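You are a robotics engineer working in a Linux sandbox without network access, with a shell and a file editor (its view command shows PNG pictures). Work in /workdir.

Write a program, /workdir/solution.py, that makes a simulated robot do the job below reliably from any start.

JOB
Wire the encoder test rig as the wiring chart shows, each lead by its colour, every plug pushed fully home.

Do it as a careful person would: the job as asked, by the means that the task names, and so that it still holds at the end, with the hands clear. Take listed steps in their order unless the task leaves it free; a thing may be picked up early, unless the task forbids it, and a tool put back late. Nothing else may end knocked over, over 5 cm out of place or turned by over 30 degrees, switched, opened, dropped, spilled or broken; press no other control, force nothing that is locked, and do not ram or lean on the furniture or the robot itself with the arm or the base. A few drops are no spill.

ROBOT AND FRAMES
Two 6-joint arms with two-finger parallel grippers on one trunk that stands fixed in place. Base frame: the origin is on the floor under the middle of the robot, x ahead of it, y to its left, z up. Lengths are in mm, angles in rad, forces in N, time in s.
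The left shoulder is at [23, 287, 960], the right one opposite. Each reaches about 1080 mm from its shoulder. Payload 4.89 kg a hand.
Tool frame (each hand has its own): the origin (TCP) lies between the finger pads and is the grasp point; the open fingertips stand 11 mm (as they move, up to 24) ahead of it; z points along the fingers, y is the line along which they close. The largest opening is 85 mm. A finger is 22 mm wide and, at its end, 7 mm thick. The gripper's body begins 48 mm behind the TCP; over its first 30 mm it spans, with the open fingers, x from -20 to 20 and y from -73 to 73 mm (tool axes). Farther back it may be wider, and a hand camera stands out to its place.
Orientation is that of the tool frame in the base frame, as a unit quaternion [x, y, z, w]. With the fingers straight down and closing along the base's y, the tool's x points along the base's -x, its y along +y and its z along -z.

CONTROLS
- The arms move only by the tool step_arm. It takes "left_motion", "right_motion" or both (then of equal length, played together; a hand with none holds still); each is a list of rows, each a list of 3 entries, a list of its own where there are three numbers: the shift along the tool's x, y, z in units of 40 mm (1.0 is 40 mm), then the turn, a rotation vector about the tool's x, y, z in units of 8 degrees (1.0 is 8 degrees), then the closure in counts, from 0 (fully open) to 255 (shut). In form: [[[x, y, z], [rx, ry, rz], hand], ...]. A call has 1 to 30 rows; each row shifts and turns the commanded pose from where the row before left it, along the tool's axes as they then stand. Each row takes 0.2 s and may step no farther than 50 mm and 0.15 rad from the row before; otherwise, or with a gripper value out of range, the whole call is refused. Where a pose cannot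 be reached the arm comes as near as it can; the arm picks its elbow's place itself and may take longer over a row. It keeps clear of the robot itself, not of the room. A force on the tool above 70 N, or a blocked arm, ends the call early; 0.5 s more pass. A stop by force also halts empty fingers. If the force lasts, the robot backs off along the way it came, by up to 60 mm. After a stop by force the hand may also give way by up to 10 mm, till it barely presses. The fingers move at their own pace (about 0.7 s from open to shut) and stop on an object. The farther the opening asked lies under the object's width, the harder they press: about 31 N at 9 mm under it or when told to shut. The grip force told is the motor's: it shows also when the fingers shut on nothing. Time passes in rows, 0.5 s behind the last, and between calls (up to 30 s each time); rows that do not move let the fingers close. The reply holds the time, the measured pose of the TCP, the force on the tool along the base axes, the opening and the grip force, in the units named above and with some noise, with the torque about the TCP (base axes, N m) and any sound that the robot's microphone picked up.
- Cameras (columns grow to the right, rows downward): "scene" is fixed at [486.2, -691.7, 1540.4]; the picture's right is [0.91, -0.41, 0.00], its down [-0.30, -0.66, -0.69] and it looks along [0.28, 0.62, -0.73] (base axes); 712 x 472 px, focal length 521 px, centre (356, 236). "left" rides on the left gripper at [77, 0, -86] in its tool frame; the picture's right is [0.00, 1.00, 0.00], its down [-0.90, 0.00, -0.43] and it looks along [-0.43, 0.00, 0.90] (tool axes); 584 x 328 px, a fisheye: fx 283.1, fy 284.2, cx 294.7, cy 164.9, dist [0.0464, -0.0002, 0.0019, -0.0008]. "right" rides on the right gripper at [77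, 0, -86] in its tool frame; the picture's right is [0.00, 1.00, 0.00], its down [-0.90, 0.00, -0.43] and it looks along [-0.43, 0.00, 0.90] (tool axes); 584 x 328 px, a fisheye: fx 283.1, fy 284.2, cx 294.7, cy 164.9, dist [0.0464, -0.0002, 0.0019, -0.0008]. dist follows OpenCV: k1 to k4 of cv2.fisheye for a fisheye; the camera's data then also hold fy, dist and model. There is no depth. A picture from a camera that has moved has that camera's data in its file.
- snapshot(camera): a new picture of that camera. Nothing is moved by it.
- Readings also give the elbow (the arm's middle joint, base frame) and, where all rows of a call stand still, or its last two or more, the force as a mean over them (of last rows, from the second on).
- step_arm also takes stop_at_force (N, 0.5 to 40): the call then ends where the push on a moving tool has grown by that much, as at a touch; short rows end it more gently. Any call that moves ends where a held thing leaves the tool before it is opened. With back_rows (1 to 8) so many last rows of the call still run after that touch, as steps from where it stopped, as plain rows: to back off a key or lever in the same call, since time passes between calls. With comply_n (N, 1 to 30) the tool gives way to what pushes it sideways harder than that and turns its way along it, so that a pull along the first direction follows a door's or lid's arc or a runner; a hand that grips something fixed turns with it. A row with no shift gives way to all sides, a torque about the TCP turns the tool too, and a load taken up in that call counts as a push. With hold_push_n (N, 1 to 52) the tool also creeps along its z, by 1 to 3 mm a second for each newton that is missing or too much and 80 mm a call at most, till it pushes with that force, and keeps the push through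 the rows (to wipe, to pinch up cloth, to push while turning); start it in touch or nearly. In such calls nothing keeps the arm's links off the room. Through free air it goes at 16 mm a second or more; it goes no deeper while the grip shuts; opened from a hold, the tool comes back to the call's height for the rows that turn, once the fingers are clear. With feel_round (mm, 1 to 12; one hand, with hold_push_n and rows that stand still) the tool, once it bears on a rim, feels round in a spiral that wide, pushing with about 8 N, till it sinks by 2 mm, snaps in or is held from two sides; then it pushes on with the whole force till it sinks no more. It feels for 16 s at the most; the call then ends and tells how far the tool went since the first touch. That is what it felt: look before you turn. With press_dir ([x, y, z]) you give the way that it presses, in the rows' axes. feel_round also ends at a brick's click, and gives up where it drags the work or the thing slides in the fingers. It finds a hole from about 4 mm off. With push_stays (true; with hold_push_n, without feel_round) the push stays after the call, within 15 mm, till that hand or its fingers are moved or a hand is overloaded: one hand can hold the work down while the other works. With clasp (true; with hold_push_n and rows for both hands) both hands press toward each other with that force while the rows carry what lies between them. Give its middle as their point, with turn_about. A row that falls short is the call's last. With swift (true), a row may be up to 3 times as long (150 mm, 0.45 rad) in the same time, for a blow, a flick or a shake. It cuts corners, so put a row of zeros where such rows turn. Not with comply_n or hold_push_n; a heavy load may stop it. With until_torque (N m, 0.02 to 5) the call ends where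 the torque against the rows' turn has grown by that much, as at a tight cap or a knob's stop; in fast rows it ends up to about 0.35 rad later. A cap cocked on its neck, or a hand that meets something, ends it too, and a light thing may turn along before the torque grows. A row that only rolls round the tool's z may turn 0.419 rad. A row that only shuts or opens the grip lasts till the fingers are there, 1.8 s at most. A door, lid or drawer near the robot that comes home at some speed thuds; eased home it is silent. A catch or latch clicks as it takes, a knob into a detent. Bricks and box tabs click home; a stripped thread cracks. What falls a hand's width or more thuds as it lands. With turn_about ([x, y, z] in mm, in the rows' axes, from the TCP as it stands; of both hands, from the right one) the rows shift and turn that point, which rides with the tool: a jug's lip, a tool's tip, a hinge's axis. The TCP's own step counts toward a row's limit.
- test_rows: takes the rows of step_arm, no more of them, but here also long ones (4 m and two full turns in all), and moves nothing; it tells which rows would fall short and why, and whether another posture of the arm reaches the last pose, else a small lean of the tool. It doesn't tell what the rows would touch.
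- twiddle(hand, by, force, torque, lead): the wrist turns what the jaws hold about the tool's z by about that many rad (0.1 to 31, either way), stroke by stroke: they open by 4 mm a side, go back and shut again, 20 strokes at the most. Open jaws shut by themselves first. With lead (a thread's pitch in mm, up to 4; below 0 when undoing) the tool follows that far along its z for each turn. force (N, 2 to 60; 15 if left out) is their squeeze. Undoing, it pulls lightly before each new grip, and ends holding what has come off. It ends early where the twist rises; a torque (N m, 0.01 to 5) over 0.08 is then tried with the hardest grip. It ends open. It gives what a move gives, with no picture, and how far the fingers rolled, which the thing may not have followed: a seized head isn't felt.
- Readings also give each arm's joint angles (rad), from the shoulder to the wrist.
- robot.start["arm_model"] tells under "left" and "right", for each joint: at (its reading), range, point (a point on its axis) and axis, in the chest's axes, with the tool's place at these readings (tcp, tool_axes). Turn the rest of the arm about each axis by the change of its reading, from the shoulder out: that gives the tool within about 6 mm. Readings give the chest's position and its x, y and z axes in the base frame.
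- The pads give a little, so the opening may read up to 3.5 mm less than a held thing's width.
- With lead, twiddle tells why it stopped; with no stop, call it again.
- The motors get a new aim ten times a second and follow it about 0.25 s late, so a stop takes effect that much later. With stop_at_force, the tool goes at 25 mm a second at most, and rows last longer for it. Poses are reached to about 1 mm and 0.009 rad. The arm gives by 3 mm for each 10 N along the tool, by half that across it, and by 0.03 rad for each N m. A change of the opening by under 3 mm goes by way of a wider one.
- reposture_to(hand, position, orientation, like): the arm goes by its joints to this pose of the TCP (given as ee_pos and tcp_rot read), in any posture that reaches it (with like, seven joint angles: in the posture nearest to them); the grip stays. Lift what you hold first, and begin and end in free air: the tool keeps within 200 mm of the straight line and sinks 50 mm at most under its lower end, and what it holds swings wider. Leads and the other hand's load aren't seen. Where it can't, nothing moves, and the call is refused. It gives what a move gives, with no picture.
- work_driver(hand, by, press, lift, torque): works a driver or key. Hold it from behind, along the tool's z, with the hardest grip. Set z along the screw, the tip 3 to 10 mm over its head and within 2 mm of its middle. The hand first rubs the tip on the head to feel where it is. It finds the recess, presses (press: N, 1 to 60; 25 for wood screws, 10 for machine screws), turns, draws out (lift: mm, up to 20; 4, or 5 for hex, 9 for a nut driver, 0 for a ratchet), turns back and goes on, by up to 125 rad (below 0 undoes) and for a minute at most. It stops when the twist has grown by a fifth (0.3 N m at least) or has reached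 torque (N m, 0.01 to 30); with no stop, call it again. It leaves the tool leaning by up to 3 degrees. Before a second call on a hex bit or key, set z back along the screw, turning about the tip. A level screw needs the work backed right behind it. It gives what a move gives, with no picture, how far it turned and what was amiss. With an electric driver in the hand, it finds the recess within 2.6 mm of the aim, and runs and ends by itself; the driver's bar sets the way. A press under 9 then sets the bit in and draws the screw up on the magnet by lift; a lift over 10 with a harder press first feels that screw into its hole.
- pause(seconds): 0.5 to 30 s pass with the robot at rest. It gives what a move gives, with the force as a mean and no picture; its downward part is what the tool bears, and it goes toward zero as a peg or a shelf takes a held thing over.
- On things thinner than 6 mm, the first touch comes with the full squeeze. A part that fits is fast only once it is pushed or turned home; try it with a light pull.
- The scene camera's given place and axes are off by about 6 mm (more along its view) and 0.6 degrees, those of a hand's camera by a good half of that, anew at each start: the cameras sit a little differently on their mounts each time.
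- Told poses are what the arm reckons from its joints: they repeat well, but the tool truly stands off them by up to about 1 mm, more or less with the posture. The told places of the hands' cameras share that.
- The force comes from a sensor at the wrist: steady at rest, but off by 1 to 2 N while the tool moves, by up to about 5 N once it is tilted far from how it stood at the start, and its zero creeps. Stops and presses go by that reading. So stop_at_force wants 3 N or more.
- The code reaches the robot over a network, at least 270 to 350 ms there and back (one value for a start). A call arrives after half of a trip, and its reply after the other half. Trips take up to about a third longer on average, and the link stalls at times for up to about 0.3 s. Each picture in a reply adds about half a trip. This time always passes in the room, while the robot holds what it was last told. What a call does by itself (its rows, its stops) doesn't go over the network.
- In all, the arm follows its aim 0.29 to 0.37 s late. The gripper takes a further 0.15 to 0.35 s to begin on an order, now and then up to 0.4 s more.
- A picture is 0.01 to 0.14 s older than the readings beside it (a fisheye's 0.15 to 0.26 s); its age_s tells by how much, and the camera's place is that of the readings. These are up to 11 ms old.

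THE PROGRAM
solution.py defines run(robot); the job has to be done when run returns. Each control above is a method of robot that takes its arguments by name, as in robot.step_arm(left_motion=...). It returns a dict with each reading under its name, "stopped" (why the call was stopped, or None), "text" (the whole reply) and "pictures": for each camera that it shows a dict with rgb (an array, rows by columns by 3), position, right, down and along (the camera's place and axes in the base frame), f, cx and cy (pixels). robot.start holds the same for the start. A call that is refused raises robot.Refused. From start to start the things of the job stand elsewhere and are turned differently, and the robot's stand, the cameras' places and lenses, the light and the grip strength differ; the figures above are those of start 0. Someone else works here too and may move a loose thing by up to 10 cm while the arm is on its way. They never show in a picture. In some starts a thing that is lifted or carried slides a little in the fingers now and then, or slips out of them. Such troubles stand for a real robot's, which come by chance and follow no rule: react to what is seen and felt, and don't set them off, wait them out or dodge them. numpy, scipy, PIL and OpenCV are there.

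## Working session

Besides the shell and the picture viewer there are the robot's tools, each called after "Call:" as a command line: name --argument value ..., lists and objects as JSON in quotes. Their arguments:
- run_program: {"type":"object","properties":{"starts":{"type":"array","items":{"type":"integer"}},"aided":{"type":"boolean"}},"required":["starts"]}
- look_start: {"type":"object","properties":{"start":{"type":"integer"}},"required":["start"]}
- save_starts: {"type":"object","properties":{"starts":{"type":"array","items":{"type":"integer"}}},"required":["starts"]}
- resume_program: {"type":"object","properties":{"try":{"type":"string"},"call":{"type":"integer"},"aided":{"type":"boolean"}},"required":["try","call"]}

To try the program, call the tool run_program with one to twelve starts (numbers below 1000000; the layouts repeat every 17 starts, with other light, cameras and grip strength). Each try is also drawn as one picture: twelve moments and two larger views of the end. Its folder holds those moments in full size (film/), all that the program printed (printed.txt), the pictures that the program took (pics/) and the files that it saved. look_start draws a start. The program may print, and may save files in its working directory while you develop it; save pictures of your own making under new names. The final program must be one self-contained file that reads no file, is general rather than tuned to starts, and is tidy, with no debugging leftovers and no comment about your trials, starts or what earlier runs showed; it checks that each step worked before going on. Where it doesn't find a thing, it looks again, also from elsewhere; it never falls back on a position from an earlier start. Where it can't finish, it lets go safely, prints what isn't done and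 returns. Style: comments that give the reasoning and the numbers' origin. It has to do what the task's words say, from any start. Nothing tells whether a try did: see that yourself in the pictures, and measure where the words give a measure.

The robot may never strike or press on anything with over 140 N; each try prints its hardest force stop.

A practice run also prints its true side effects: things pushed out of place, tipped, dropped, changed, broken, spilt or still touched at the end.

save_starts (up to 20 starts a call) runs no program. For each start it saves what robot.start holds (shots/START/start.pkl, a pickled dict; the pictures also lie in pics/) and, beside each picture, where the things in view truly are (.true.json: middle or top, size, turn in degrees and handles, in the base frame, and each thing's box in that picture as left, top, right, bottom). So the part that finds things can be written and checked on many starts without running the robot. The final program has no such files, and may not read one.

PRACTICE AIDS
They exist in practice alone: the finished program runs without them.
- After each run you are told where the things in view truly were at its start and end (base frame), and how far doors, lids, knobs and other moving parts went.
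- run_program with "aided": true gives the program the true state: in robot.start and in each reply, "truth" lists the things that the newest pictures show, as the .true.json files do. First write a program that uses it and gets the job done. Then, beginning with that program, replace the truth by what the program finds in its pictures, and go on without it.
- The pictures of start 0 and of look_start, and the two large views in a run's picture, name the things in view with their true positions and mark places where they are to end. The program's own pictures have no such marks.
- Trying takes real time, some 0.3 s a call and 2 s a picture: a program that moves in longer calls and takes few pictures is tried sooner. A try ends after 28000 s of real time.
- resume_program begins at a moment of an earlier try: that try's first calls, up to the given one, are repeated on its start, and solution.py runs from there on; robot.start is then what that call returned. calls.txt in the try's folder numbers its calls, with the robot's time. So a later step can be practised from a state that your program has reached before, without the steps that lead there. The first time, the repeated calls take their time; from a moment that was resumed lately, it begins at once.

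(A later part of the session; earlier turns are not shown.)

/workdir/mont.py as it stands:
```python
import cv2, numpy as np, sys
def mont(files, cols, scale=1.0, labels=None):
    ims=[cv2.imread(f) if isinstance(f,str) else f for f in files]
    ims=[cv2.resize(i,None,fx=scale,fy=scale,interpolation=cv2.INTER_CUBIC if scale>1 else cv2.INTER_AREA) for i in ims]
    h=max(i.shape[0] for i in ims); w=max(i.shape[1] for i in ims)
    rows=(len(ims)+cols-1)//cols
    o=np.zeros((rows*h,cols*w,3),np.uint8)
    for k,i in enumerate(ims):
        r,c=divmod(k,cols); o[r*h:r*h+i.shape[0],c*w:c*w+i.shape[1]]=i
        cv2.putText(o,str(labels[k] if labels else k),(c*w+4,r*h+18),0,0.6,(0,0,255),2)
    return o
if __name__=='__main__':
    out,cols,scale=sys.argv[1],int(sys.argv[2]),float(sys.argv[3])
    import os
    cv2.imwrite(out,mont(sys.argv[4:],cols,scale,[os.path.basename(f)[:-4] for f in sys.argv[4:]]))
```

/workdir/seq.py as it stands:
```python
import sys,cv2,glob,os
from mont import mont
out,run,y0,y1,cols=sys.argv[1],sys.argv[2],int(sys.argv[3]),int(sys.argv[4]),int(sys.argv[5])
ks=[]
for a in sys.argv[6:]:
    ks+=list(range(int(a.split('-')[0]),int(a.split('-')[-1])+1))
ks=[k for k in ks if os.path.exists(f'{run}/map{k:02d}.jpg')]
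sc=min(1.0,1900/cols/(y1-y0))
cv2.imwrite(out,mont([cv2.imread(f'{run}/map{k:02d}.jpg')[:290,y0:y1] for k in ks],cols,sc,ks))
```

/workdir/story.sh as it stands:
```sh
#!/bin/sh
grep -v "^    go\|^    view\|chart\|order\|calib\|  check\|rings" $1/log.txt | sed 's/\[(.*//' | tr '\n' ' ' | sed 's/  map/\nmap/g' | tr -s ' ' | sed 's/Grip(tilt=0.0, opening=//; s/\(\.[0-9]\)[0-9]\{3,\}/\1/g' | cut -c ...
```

View /workdir/v/a.png

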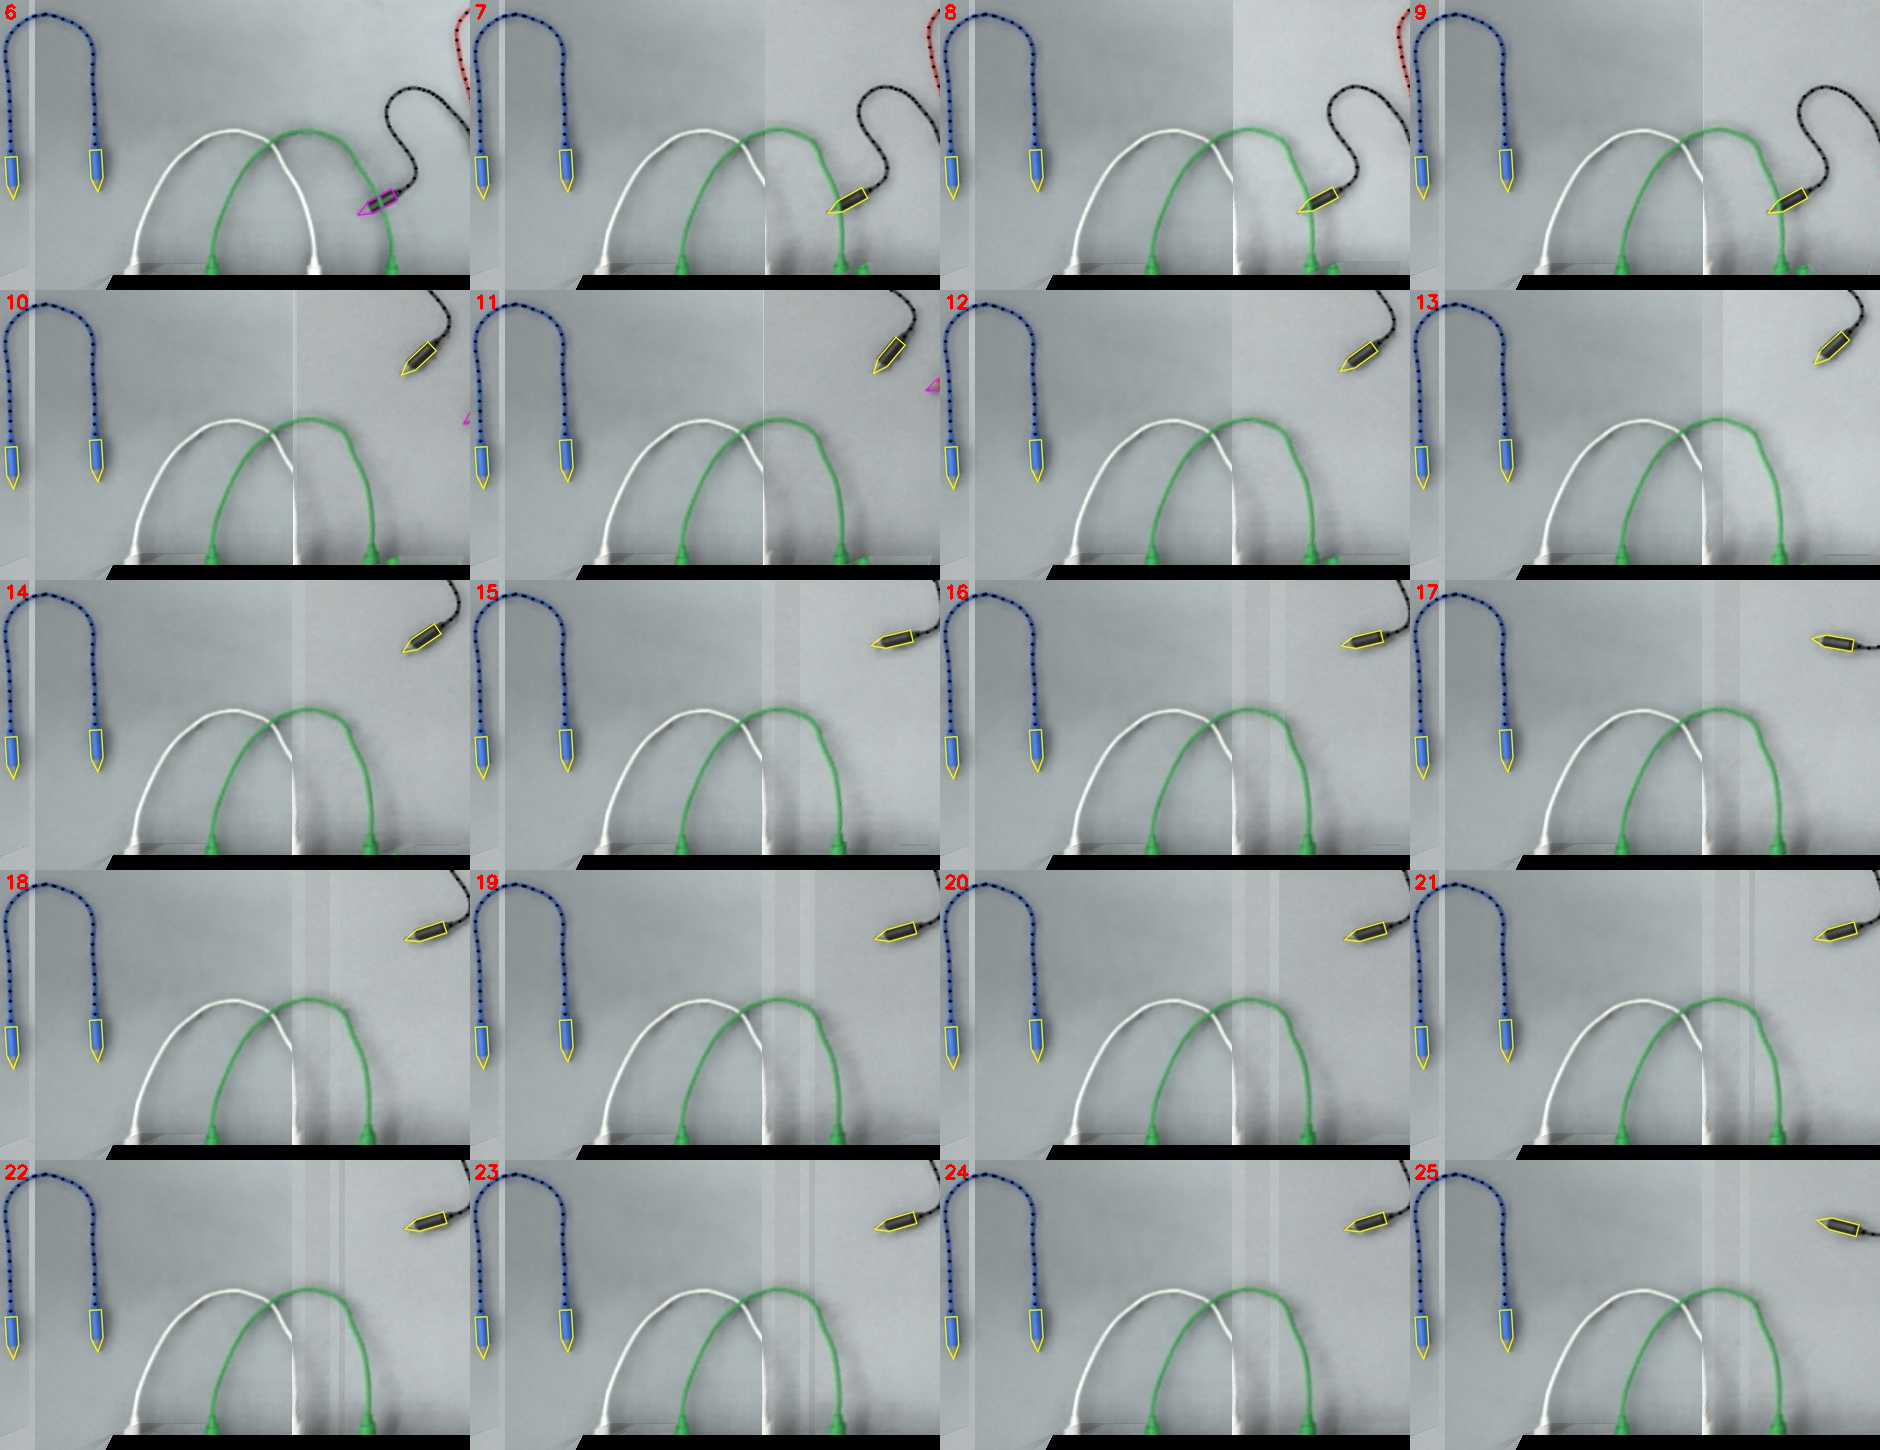

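```bash
cd /workdir && python3 seq.py v/a.png runs/018_start8516 520 900 5 6-35
```

```text
(no output)
```

View /workdir/v/a.png

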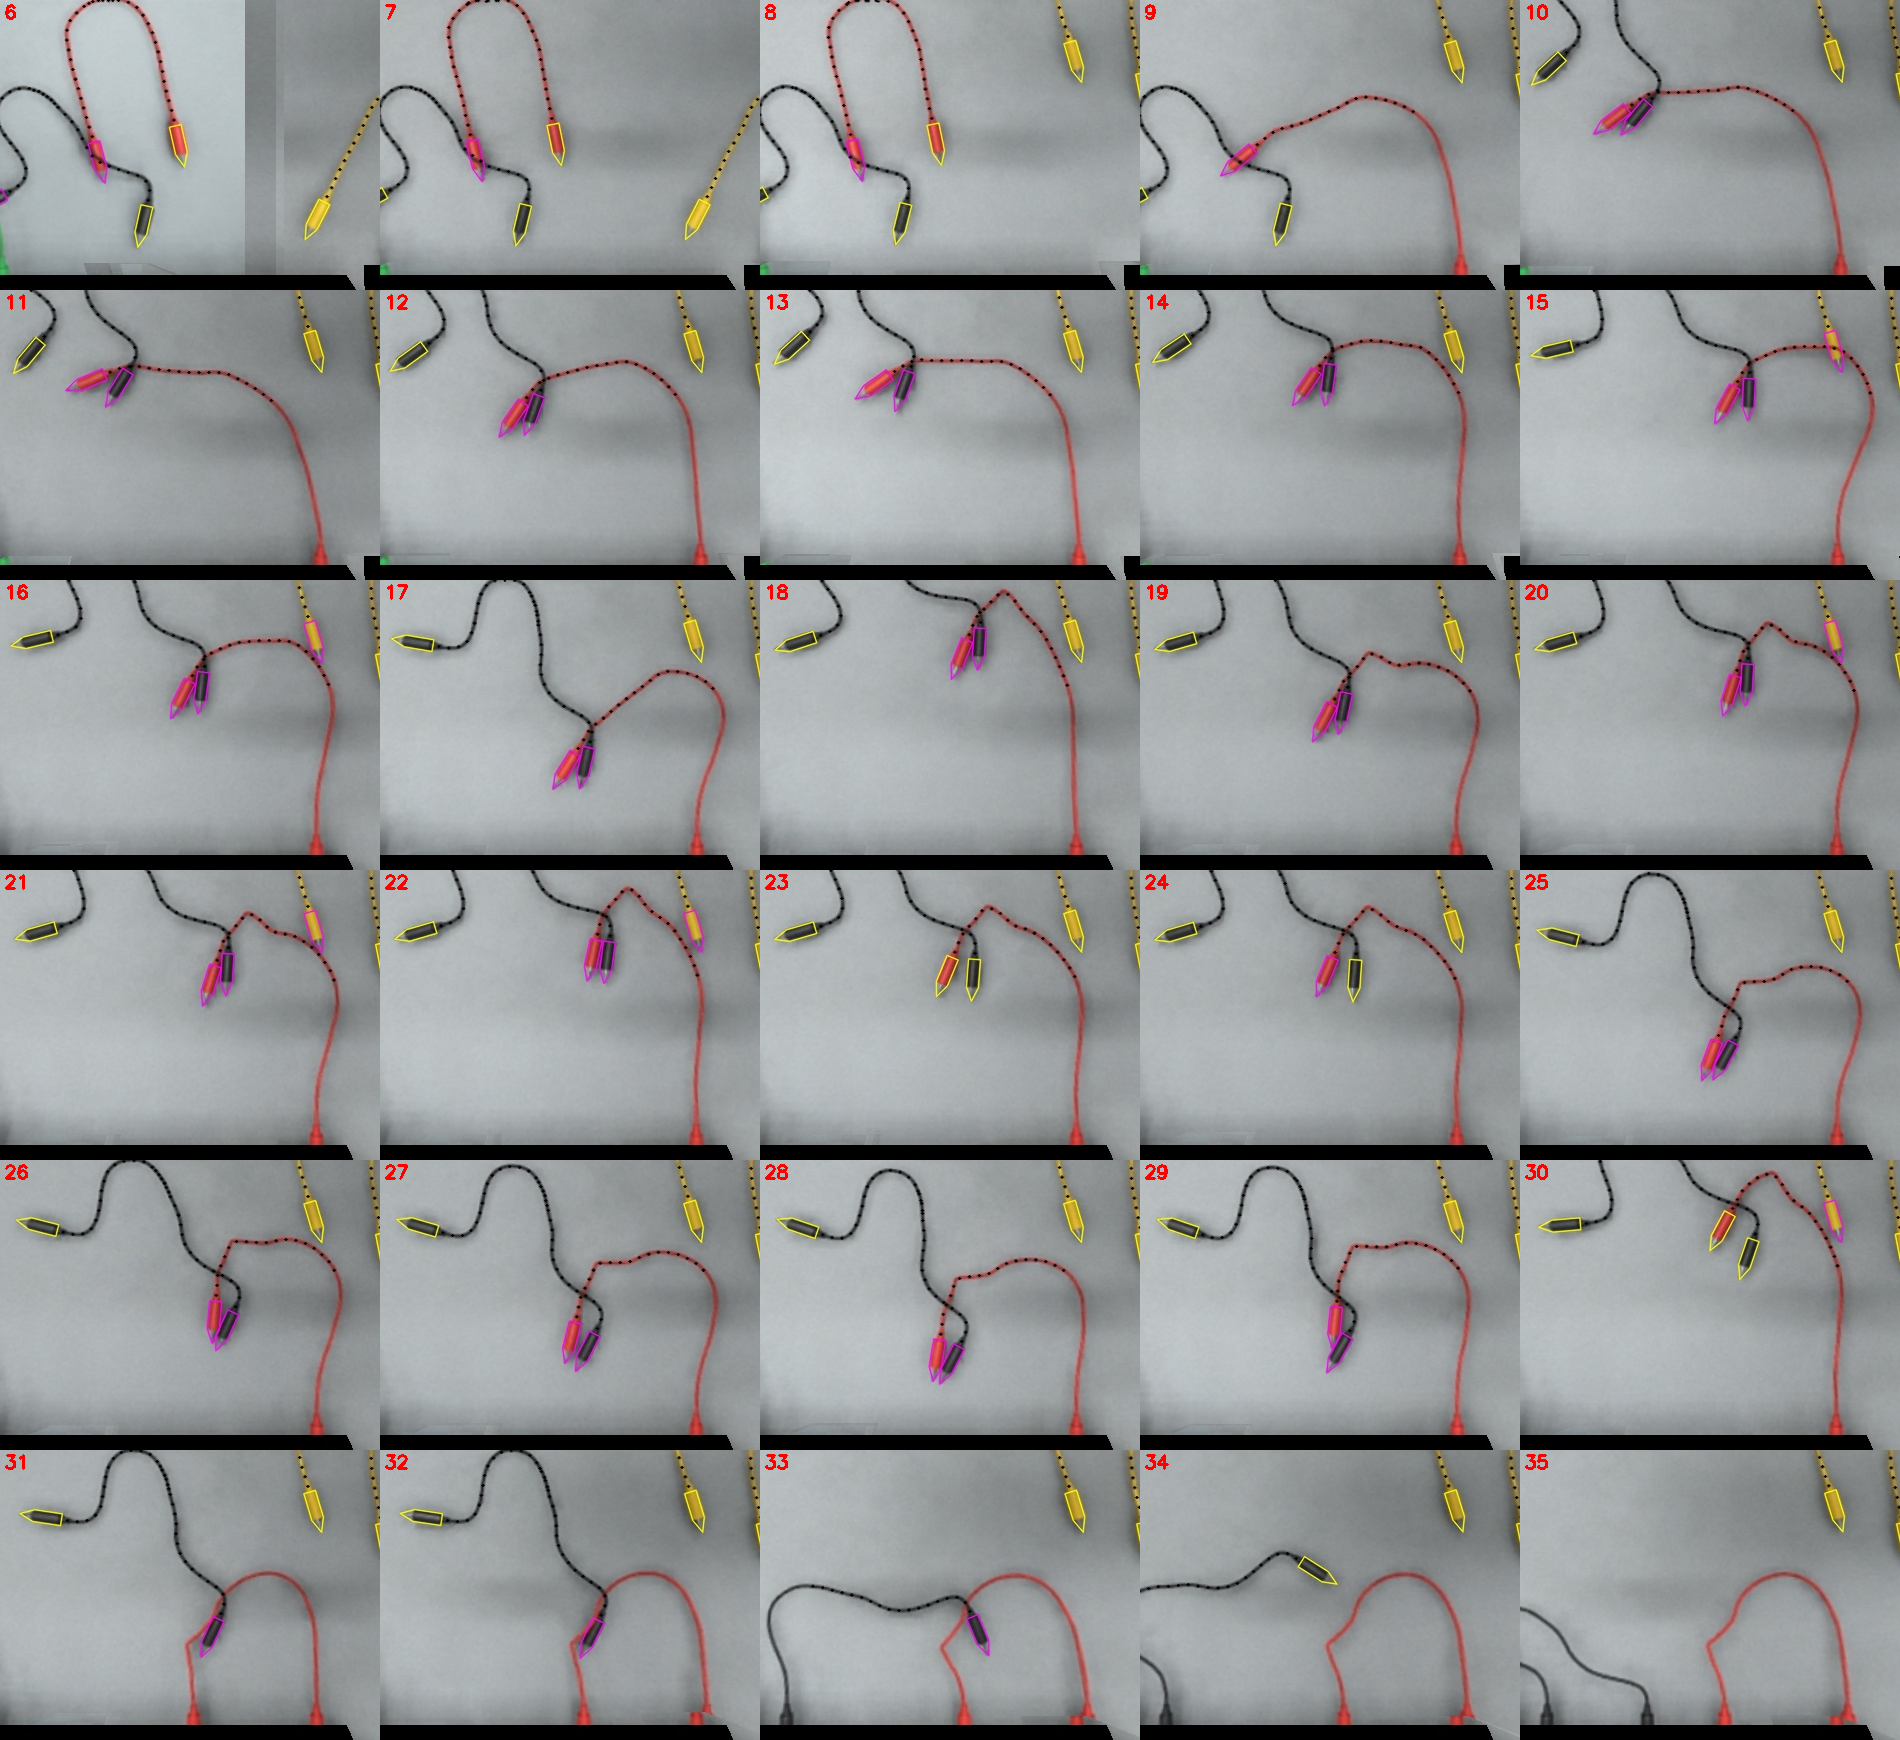

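```bash
cd /workdir && grep -n "order" runs/018_start8516/log.txt | sed -n 6,14p | cut -c1-220; ./story.sh runs/018_start8502 110 | sed -n 2,44p; python3 seq.py v/a.png runs/018_start8502 120 800 3 0-20
```

```text
175:  order ('green', 'red', 'black', 'yellow', 'blue') 2.52 [('black', 'red'), ('blue', 'black'), ('green', 'black'), ('red', 'black'), ('red', 'yellow'), ('yellow', 'black'), ('yellow', 'red')]
199:  order ('red', 'black', 'yellow', 'blue') 2.78 [('black', 'red'), ('blue', 'black'), ('red', 'black'), ('red', 'yellow'), ('yellow', 'black'), ('yellow', 'red')]
204:  order ('red', 'black', 'yellow', 'blue') 2.78 [('black', 'red'), ('blue', 'black'), ('red', 'black'), ('red', 'yellow'), ('yellow', 'black'), ('yellow', 'red')]
221:  order ('red', 'black', 'yellow', 'blue') 1.79 [('black', 'red'), ('blue', 'black'), ('red', 'black'), ('yellow', 'black'), ('yellow', 'red')]
244:  order ('red', 'black', 'yellow', 'blue') 0.49 [('black', 'red'), ('blue', 'black'), ('red', 'black'), ('yellow', 'black'), ('yellow', 'red')]
261:  order ('red', 'black', 'yellow', 'blue') 2.99 [('black', 'red'), ('red', 'black')]
278:  order ('red', 'black', 'yellow', 'blue') 3.99 []
295:  order ('red', 'black', 'yellow', 'blue') 2.99 [('black', 'red'), ('red', 'black')]
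312:  order ('red', 'black', 'yellow', 'blue') 3.99 []
map 0 DRAW black [736.75 -46.74 -0.34] k 29 by 151.2 30.2 151.2 near 0.73 [-1.04 1.09 0.12] [] touch -0.04 
map 1 SHIFT blue [ 675.32 -330.48 -0.51] to [ 595.51 -138.59 0.66] wish [ 590.51 -138.59] 17.5, width=12.0) co
map 2 CONNECT white GND right [ 689.96 -192.36 0.41] near 0.91 [ 0.6 0.41 -0.01] [] touch -0.2 depth [15.39 -0
map 3 CONNECT white COM right [ 725.78 -266.99 -0.31] near 0.93 [ 0.17 0.42 -0.01] [] touch -0.2 depth [15.37 
map 4 CONNECT blue CH2 right [ 633.59 -401.4 -0.69] near 0.93 [0.72 0.81 0.01] [] touch -0.4 depth [15.16 0.2 
map 5 CONNECT blue B right [ 597.99 -139.17 1.28] near 0.93 [-0. 1.51 -0.01] [] touch -0.3 depth [14.8 -0.31 -
map 6 
map 7 
map 8 DRAW red [738.05 35.66 0.25] k 29 by 152.5 15.2 54.4 near 0.89 [ 0.74 0.68 -0.06] [] touch 2.86 BADGRIP 
map 9 DRAW red [738.37 35.32 0.24] k 27 by 152.8 15.2 54.6 near 0.89 [ 0.88 1.21 -0.06] [] touch 3.96 BADGRIP 
map 10 DRAW green [712.85 83.08 0.07] k 13 by 127.3 50.9 127.3 near 0.81 [0.03 1. 0.06] [] touch 0.16 
map 11 DRAW red [736.4 35.92 0.2 ] k 31 by 150.8 60.3 46.5 near 0.87 [ 0.4 0.29 -0.12] [] touch 0.16 
map 12 SHIFT black [588.98 -6.38 -0.23] to [595.51 73.62 0.39] wish [588.98 43.62] 11.0, width=4.0) cost 8.8 n
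map 13 CONNECT black 0V left [593.82 70.56 0.37] near 0.93 [0.29 0.28 0. ] [] touch -0.2 depth [14.24 0.02 -0.
map 14 CONNECT black V- right [561.73 -87.41 -1.57] near 0.88 [ 1.09 -0.91 -0.01] [] touch -0.2 depth [14.55 -
map 15 
map 16 DRAW yellow [693.19 246.28 0.43] k 29 by 107.6 -53.8 107.6 near 0.86 [ 0.7 0.71 -0.06] [] touch 0.16 
map 17 SHIFT yellow [538.51 266.56 0.44] to [595.51 266.56 0.19] wish [590.51 266.56] 17.5, width=12.0) cost 0
map 18 DRAW red [689.67 36.2 -0.01] k 29 by 99.7 39.8 46.9 near 0.91 [-0.34 -0.36 -0.12] ['green'] 
map 19 DRAW red [689.78 36.15 -0.01] k 31 by 99.9 39.9 47.0 near 0.9 [-0.4 -0.3 -0.06] [] touch 0.26 
map 20 
map 21 DRAW red [644.05 43.14 -0.08] k 20 by 58.5 -5.8 46.9 near 0.9 [-0.22 1.48 0. ] [] touch 3.16 BADGRIP 11
map 22 DRAW red [644.26 42.95 -0.07] k 18 by 58.7 29.3 58.7 near 0.92 [-0.18 1.49 0. ] ['green'] 
map 23 DRAW red [644.35 43.12 -0.07] k 16 by 58.8 29.4 58.8 near 0.92 [-0.14 1.49 0. ] [] touch 0.36 
map 24 
map 25 NUDGE red SHIFT red [583.68 65.98 -0.11] to [580.51 -24.02 -0.34] wish [585.51 -4.02] 17.5, width=12.0)
map 26 NUDGE red SHIFT green [603.93 4.22 -0.36] to [580.51 -65.78 -0.48] wish [603.93 -65.78] 17.5, width=12.
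map 27 
map 28 SHIFT green [581.8 -66.46 -0.57] to [ 580.51 -185.59 -0.7 ] wish [ 590.51 -185.59] 17.5, width=12.0) co
map 29 
map 30 SHIFT red [611.13 104.66 0.28] to [655.51 265.41 0.7 ] wish [590.51 265.41] 17.5, width=12.0) cost 6.5 
map 31 
map 32 CONNECT green A right [577.81 122.22 1.12] near 0.92 [ 0.21 1.33 -0.01] [] touch -0.1 depth [14.71 -0.3
map 33 CONNECT green CH1 right [ 582.65 -183.19 -1.47] near 0.92 [-0.01 -0.42 0. ] [] touch -0.4 depth [15.17 
map 34 
map 35 CONNECT red +5V left [574.82 -25.46 -1.24] near 0.93 [ 0.94 -1.16 0.01] [] touch -0.1 depth [16.41 -0.2
map 36 CONNECT red IN left [652.67 265.79 0.69] near 0.93 [ 0.65 0.42 -0.01] [] touch 0.0 depth [15.93 0.5 -0.
map 37 SHIFT yellow [601.76 174.28 0.22] to [580.51 78.91 -0.47] wish [590.51 78.91] 17.5, width=12.0) cost 1.
map 38 CONNECT yellow OUT left [594.78 266.95 0.21] near 0.93 [ 0.65 -0.24 -0.01] [] touch 0.1 depth [15.32 0.
map 39 CONNECT yellow V+ left [584.94 77.2 -1.35] near 0.93 [ 0.61 -0.52 0.01] [] touch 0.1 depth [15.74 0.38 
map 40 [] press IN left proud -1.95 z -1.24 8.8 press OUT left proud -1.93 z -0.34 9.5 press +5V left proud -1
map 41 [] 
map 42 [] 
```

View /workdir/v/a.png

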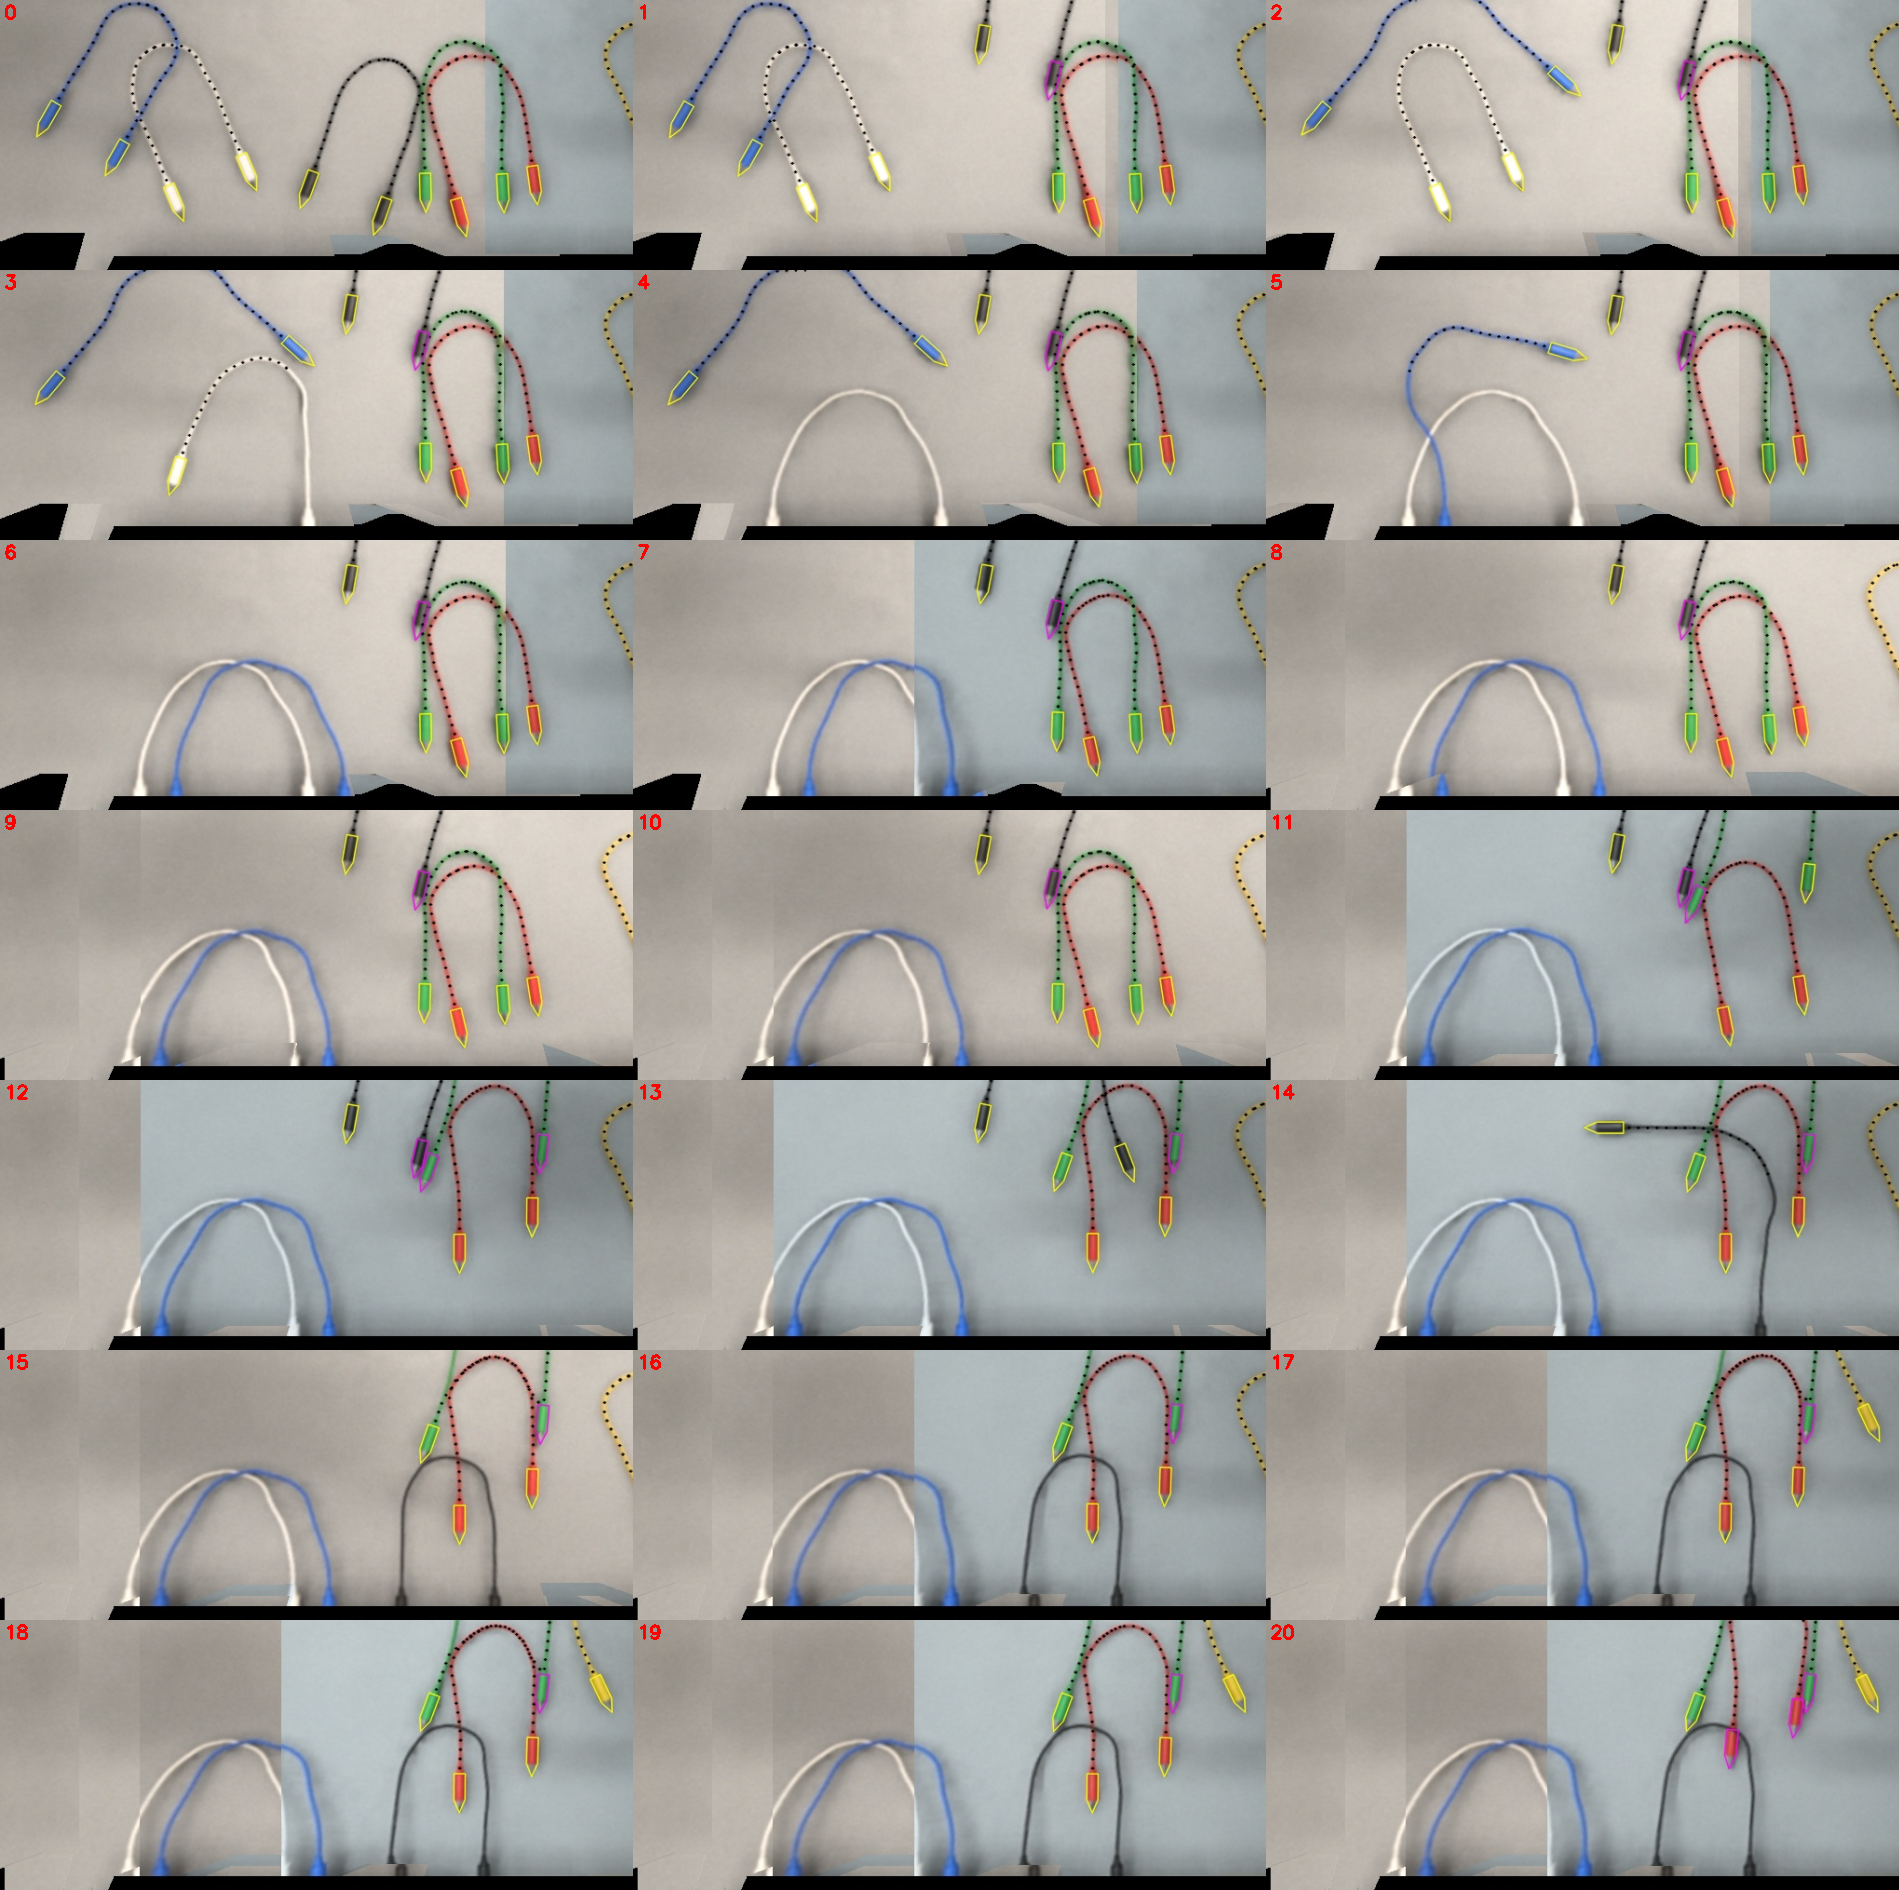

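```bash
cd /workdir && cat src/a_base.py
```

```text
import itertools
from collections import Counter, namedtuple

import cv2
import numpy as np
from scipy import ndimage
from scipy.optimize import least_squares, minimize
from scipy.spatial.transform import Rotation as Rot

SOCKETS = ["IN", "OUT", "+5V", "EARTH", "0V", "V+", "V-", "A", "B", "GND", "TRIG", "CH1", "CH2", "COM"]
ROW = -np.cumsum([0, 50, 63.5, 36, 36, 57, 36, 36, 36, 36, 59, 36, 36, 36])
ROW -= ROW.mean()
SOCKET_HEIGHT = 32.0
BOX_HEIGHT = 75.0

TILT = 0.21
TIP_AHEAD = 24.3
FORWARD, UP = np.array([1.0, 0.0, 0.0]), np.array([0.0, 0.0, 1.0])


def heading(yaw):
    return np.array([np.cos(yaw), np.sin(yaw), 0.0])


def wrap(angle):
    return (angle + np.pi) % (2 * np.pi) - np.pi


def ramp(x, low, high):
    return np.clip((x - low) / (high - low), 0, 1)


def hand_axes(yaw=0.0, tilt=TILT):
    return Rot.from_euler("yz", [-tilt, yaw]).as_matrix() @ np.diag([-1.0, 1.0, -1.0])


def tip_drop(tilt):
    return TIP_AHEAD * np.cos(tilt) + 11 * np.sin(tilt)


class View:
    def __init__(self, picture, tool, fix=np.zeros(6)):
        self.picture, self.tool = picture, tool
        self.rgb = picture["rgb"]
        u, _, vt = np.linalg.svd(np.array([picture["right"], picture["down"], picture["along"]], float).T)
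        told = u @ vt
        self.place = np.array(picture["position"], float) + told @ fix[:3]
        self.axes = told @ Rot.from_rotvec(fix[3:6] / 1000).as_matrix()
        self.focal = np.array([picture["f"], picture["fy"]])
        self.centre = np.array([picture["cx"], picture["cy"]])

    def corrected(self, fix):
        return View(self.picture, self.tool, fix)

    def project(self, points):
        q = (np.asarray(points, float) - self.place) @ self.axes
        r = np.maximum(np.hypot(q[..., 0], q[..., 1]), 1e-9)
        t = np.arctan2(r, q[..., 2])
        k, t2 = self.picture["dist"], t * t
        t = t * (1 + t2 * (k[0] + t2 * (k[1] + t2 * (k[2] + t2 * k[3]))))
        return q[..., :2] * (t / r)[..., None] * self.focal + self.centre

    def sample(self, points):
        uv = self.project(points).astype(np.float32)
        return cv2.remap(self.rgb, uv[..., 0], uv[..., 1], cv2.INTER_LINEAR)

    def shows(self, points, margin=1):
        uv = self.project(points)
        shown = np.all((uv >= margin) & (uv <= np.array(self.rgb.shape[1::-1]) - 1 - margin), axis=-1)
        place, axes, opening = self.tool
        eye, ray = (self.place - place) @ axes, (points - self.place) @ axes
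        tip = TIP_AHEAD - 13 * (opening / 85) ** 3 + 3
        for x in (14, 0, -14):
            t = (x - eye[0]) / np.minimum(ray[..., 0], -1e-6)
            aside, behind = np.abs(eye[1] + t * ray[..., 1]) - opening / 2, tip - eye[2] - t * ray[..., 2]
            shown &= ~((t < 1) & (behind > 0) & (aside < 16 + behind) & ((aside > -3 - behind / 5) | (behind > 50)))
        return shown


class Hand:
    def __init__(self, robot, side):
        self.robot, self.side = robot, side
        self.sign = 1 if side == "left" else -1
        self.closure = 0
        self.fix = np.zeros(6)
        self.table = self.sockets = None
        self.read(robot.start)

    def read(self, reply):
        self.place = np.array(reply[self.side + "_ee_pos"], float)
        self.axes = Rot.from_quat(reply[self.side + "_tcp_rot"]).as_matrix()
        self.opening = reply[self.side + "_opening"]

    def rows(self, legs, step, swing):
        place, axes, rows = self.place, self.axes, []
        for goal, goal_axes in legs:
            turn = np.zeros(3) if goal_axes is None else Rot.from_matrix(axes.T @ goal_axes).as_rotvec()
            n = max(1, int(np.ceil(max(np.linalg.norm(goal - place) / step, np.linalg.norm(turn) / swing))))
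            for _ in range(n):
                rows.append([(axes.T @ (goal - place) / n / 40).tolist(), (np.degrees(turn / n) / 8).tolist(),
                             self.closure])
                axes = axes @ Rot.from_rotvec(turn / n).as_matrix()
            place = goal
        return rows

    def travel(self, legs, step=45, opening=None, rest=1, **options):
        if opening is not None:
            self.closure = 255 if opening <= 0 else int(np.clip(round((86.6 - opening) / 0.342), 0, 255))
        rows = self.rows(legs, step, 0.13) + [[[0, 0, 0], [0, 0, 0], self.closure]] * rest
        self.heard = ""
        for i in range(0, len(rows), 30):
            reply = self.robot.step_arm(**{self.side + "_motion": rows[i:i + 30]}, **options)
            self.read(reply)
            self.heard += str(reply.get("heard", ""))
            if reply["stopped"]:
                break
        dbg_go(self, legs, reply)  #DBG
        return not reply["stopped"]

    def go(self, place, axes=None, **options):
        return self.travel([(place, axes)], **options)

    def grip(self, opening):
        self.travel([], opening=opening)

    def reaches(self, legs):
        reply = self.robot.test_rows(**{self.side + "_motion": self.rows(legs, 1000, 1.0)})
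        if "fall short" in reply["text"]: dbg('  REACH', self.side, [l[0].round() for l in legs], reply["text"][:200])  #DBG
        return "fall short" not in reply["text"]

    def look(self):
        picture = self.robot.snapshot(camera=self.side)["pictures"][self.side]
        view = View(picture, (self.place, self.axes, self.opening), self.fix)
        dbg_view(self, view)  #DBG
        return view


def ring_template(grain, half):
    g = np.arange(-half, half + grain / 2, grain)
    r = np.hypot(*np.meshgrid(g, g))
    ring = np.clip((8 - r) / grain + 0.5, 0, 1) * np.clip((r - 2.5) / grain + 0.5, 0, 1)
    return cv2.GaussianBlur(ring.astype(np.float32), (0, 0), 1.0 / grain)


def ring_match(view, points, template):
    grey = view.sample(points).astype(np.float32).mean(-1)
    grey += np.indices(grey.shape).sum(0) % 2
    return cv2.matchTemplate(grey, template, cv2.TM_CCOEFF_NORMED)


def find_row(views):
    template = ring_template(2, 12)
    ys, zs = np.arange(-640, 640, 2.0), np.arange(740, 806, 2.0)
    y, z = np.meshgrid(ys, zs)
    steps = np.round((ROW - ROW.min()) / 2).astype(int)
    found = []
    for x in np.arange(620, 1050, 6.0):
        points = np.stack([np.full_like(y, x), y, z], -1)
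        match = cv2.dilate(np.max([ring_match(v, points, template) for v in views], 0), np.ones((3, 3)))
        n = match.shape[1] - steps.max()
        score = np.mean([match[:, i:i + n] for i in steps], 0)
        r, c = np.unravel_index(score.argmax(), score.shape)
        found.append((score[r, c], x, ys[c + 6] - ROW.min(), zs[r + 6]))
    score, *middle = max(found)
    return np.array(middle) if score > 0.7 else None


def find_ring(view, guess, search):
    grain, half = 0.5, 10.5
    g = np.arange(-half - search, half + search + grain / 2, grain)
    y, z = np.meshgrid(g, g)
    match = ring_match(view, guess + np.stack([0 * y, y, z], -1), ring_template(grain, half))
    r, c = np.unravel_index(match.argmax(), match.shape)
    if match[r, c] < 0.88 or not (0 < r < len(match) - 1 and 0 < c < len(match) - 1):
        return None

    def peak(a, b, d):
        return 0.5 * (a - d) / (a - 2 * b + d)

    cell = np.array([0, c + peak(*match[r, c - 1:c + 2]), r + peak(*match[r - 1:r + 2, c])])
    return guess + cell * grain - [0, search, search]


def find_gap(view):
    place, axes, _ = view.tool
    y, z = np.meshgrid(np.arange(-250, 251) / 10, np.arange(2.0, 14))
    profile = view.sample(place + np.stack([0 * y + 5, y, z], -1) @ axes.T).mean((0, 2))
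    slope = np.gradient(np.log(profile + 10))
    middle = (np.convolve(slope, slope)[380:621].argmin() - 120) / 20
    return place + axes @ [5, 0, 8], view.project(place + axes @ [5, middle, 8])[0]


def row_points(row):
    return row[:3] + np.outer(ROW, [row[3] / 1000, 1, row[4] / 1000])


def calibrate(views, gap_view, middle, touch):
    state = np.r_[np.zeros(6), middle, 0, 0]
    for search in (17, 10, 4, 4):
        sockets, seen = row_points(state[6:]), []
        for view in (v.corrected(state) for v in views):
            rings = {j: find_ring(view, s, search) for j, s in enumerate(sockets)
                     if abs(s[1] - view.place[1]) < 260 and view.shows(s, 10)}
            rings = {j: view.project(r) for j, r in rings.items() if r is not None}
            if rings:
                seen.append((view, list(rings), np.array(list(rings.values()))))
        if len(seen) < (1 if search > 4 else 4):
            return None
        gap, column = find_gap(gap_view.corrected(state))

        def misfit(s):
            row = row_points(s[6:])
            errors = [(v.corrected(s).project(row[js]) - uv).ravel() for v, js, uv in seen]
            height = s[8] + s[10] / 1000 * (touch[1] - s[7]) - touch[2] - SOCKET_HEIGHT
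            centring = gap_view.corrected(s).project(gap)[0] - column
            return np.concatenate(errors + [s[:3] / 30, s[3:6] / 50, [height * 10, centring * 10]])

        fit = least_squares(misfit, state, loss="soft_l1", f_scale=0.5)
        state = fit.x
    dbg('calib', state.round(2), len(fit.fun) // 2, np.median(np.abs(fit.fun)).round(2), fit.fun[-2:])  #DBG
    return state if np.median(np.abs(fit.fun)) < 0.6 else None
```

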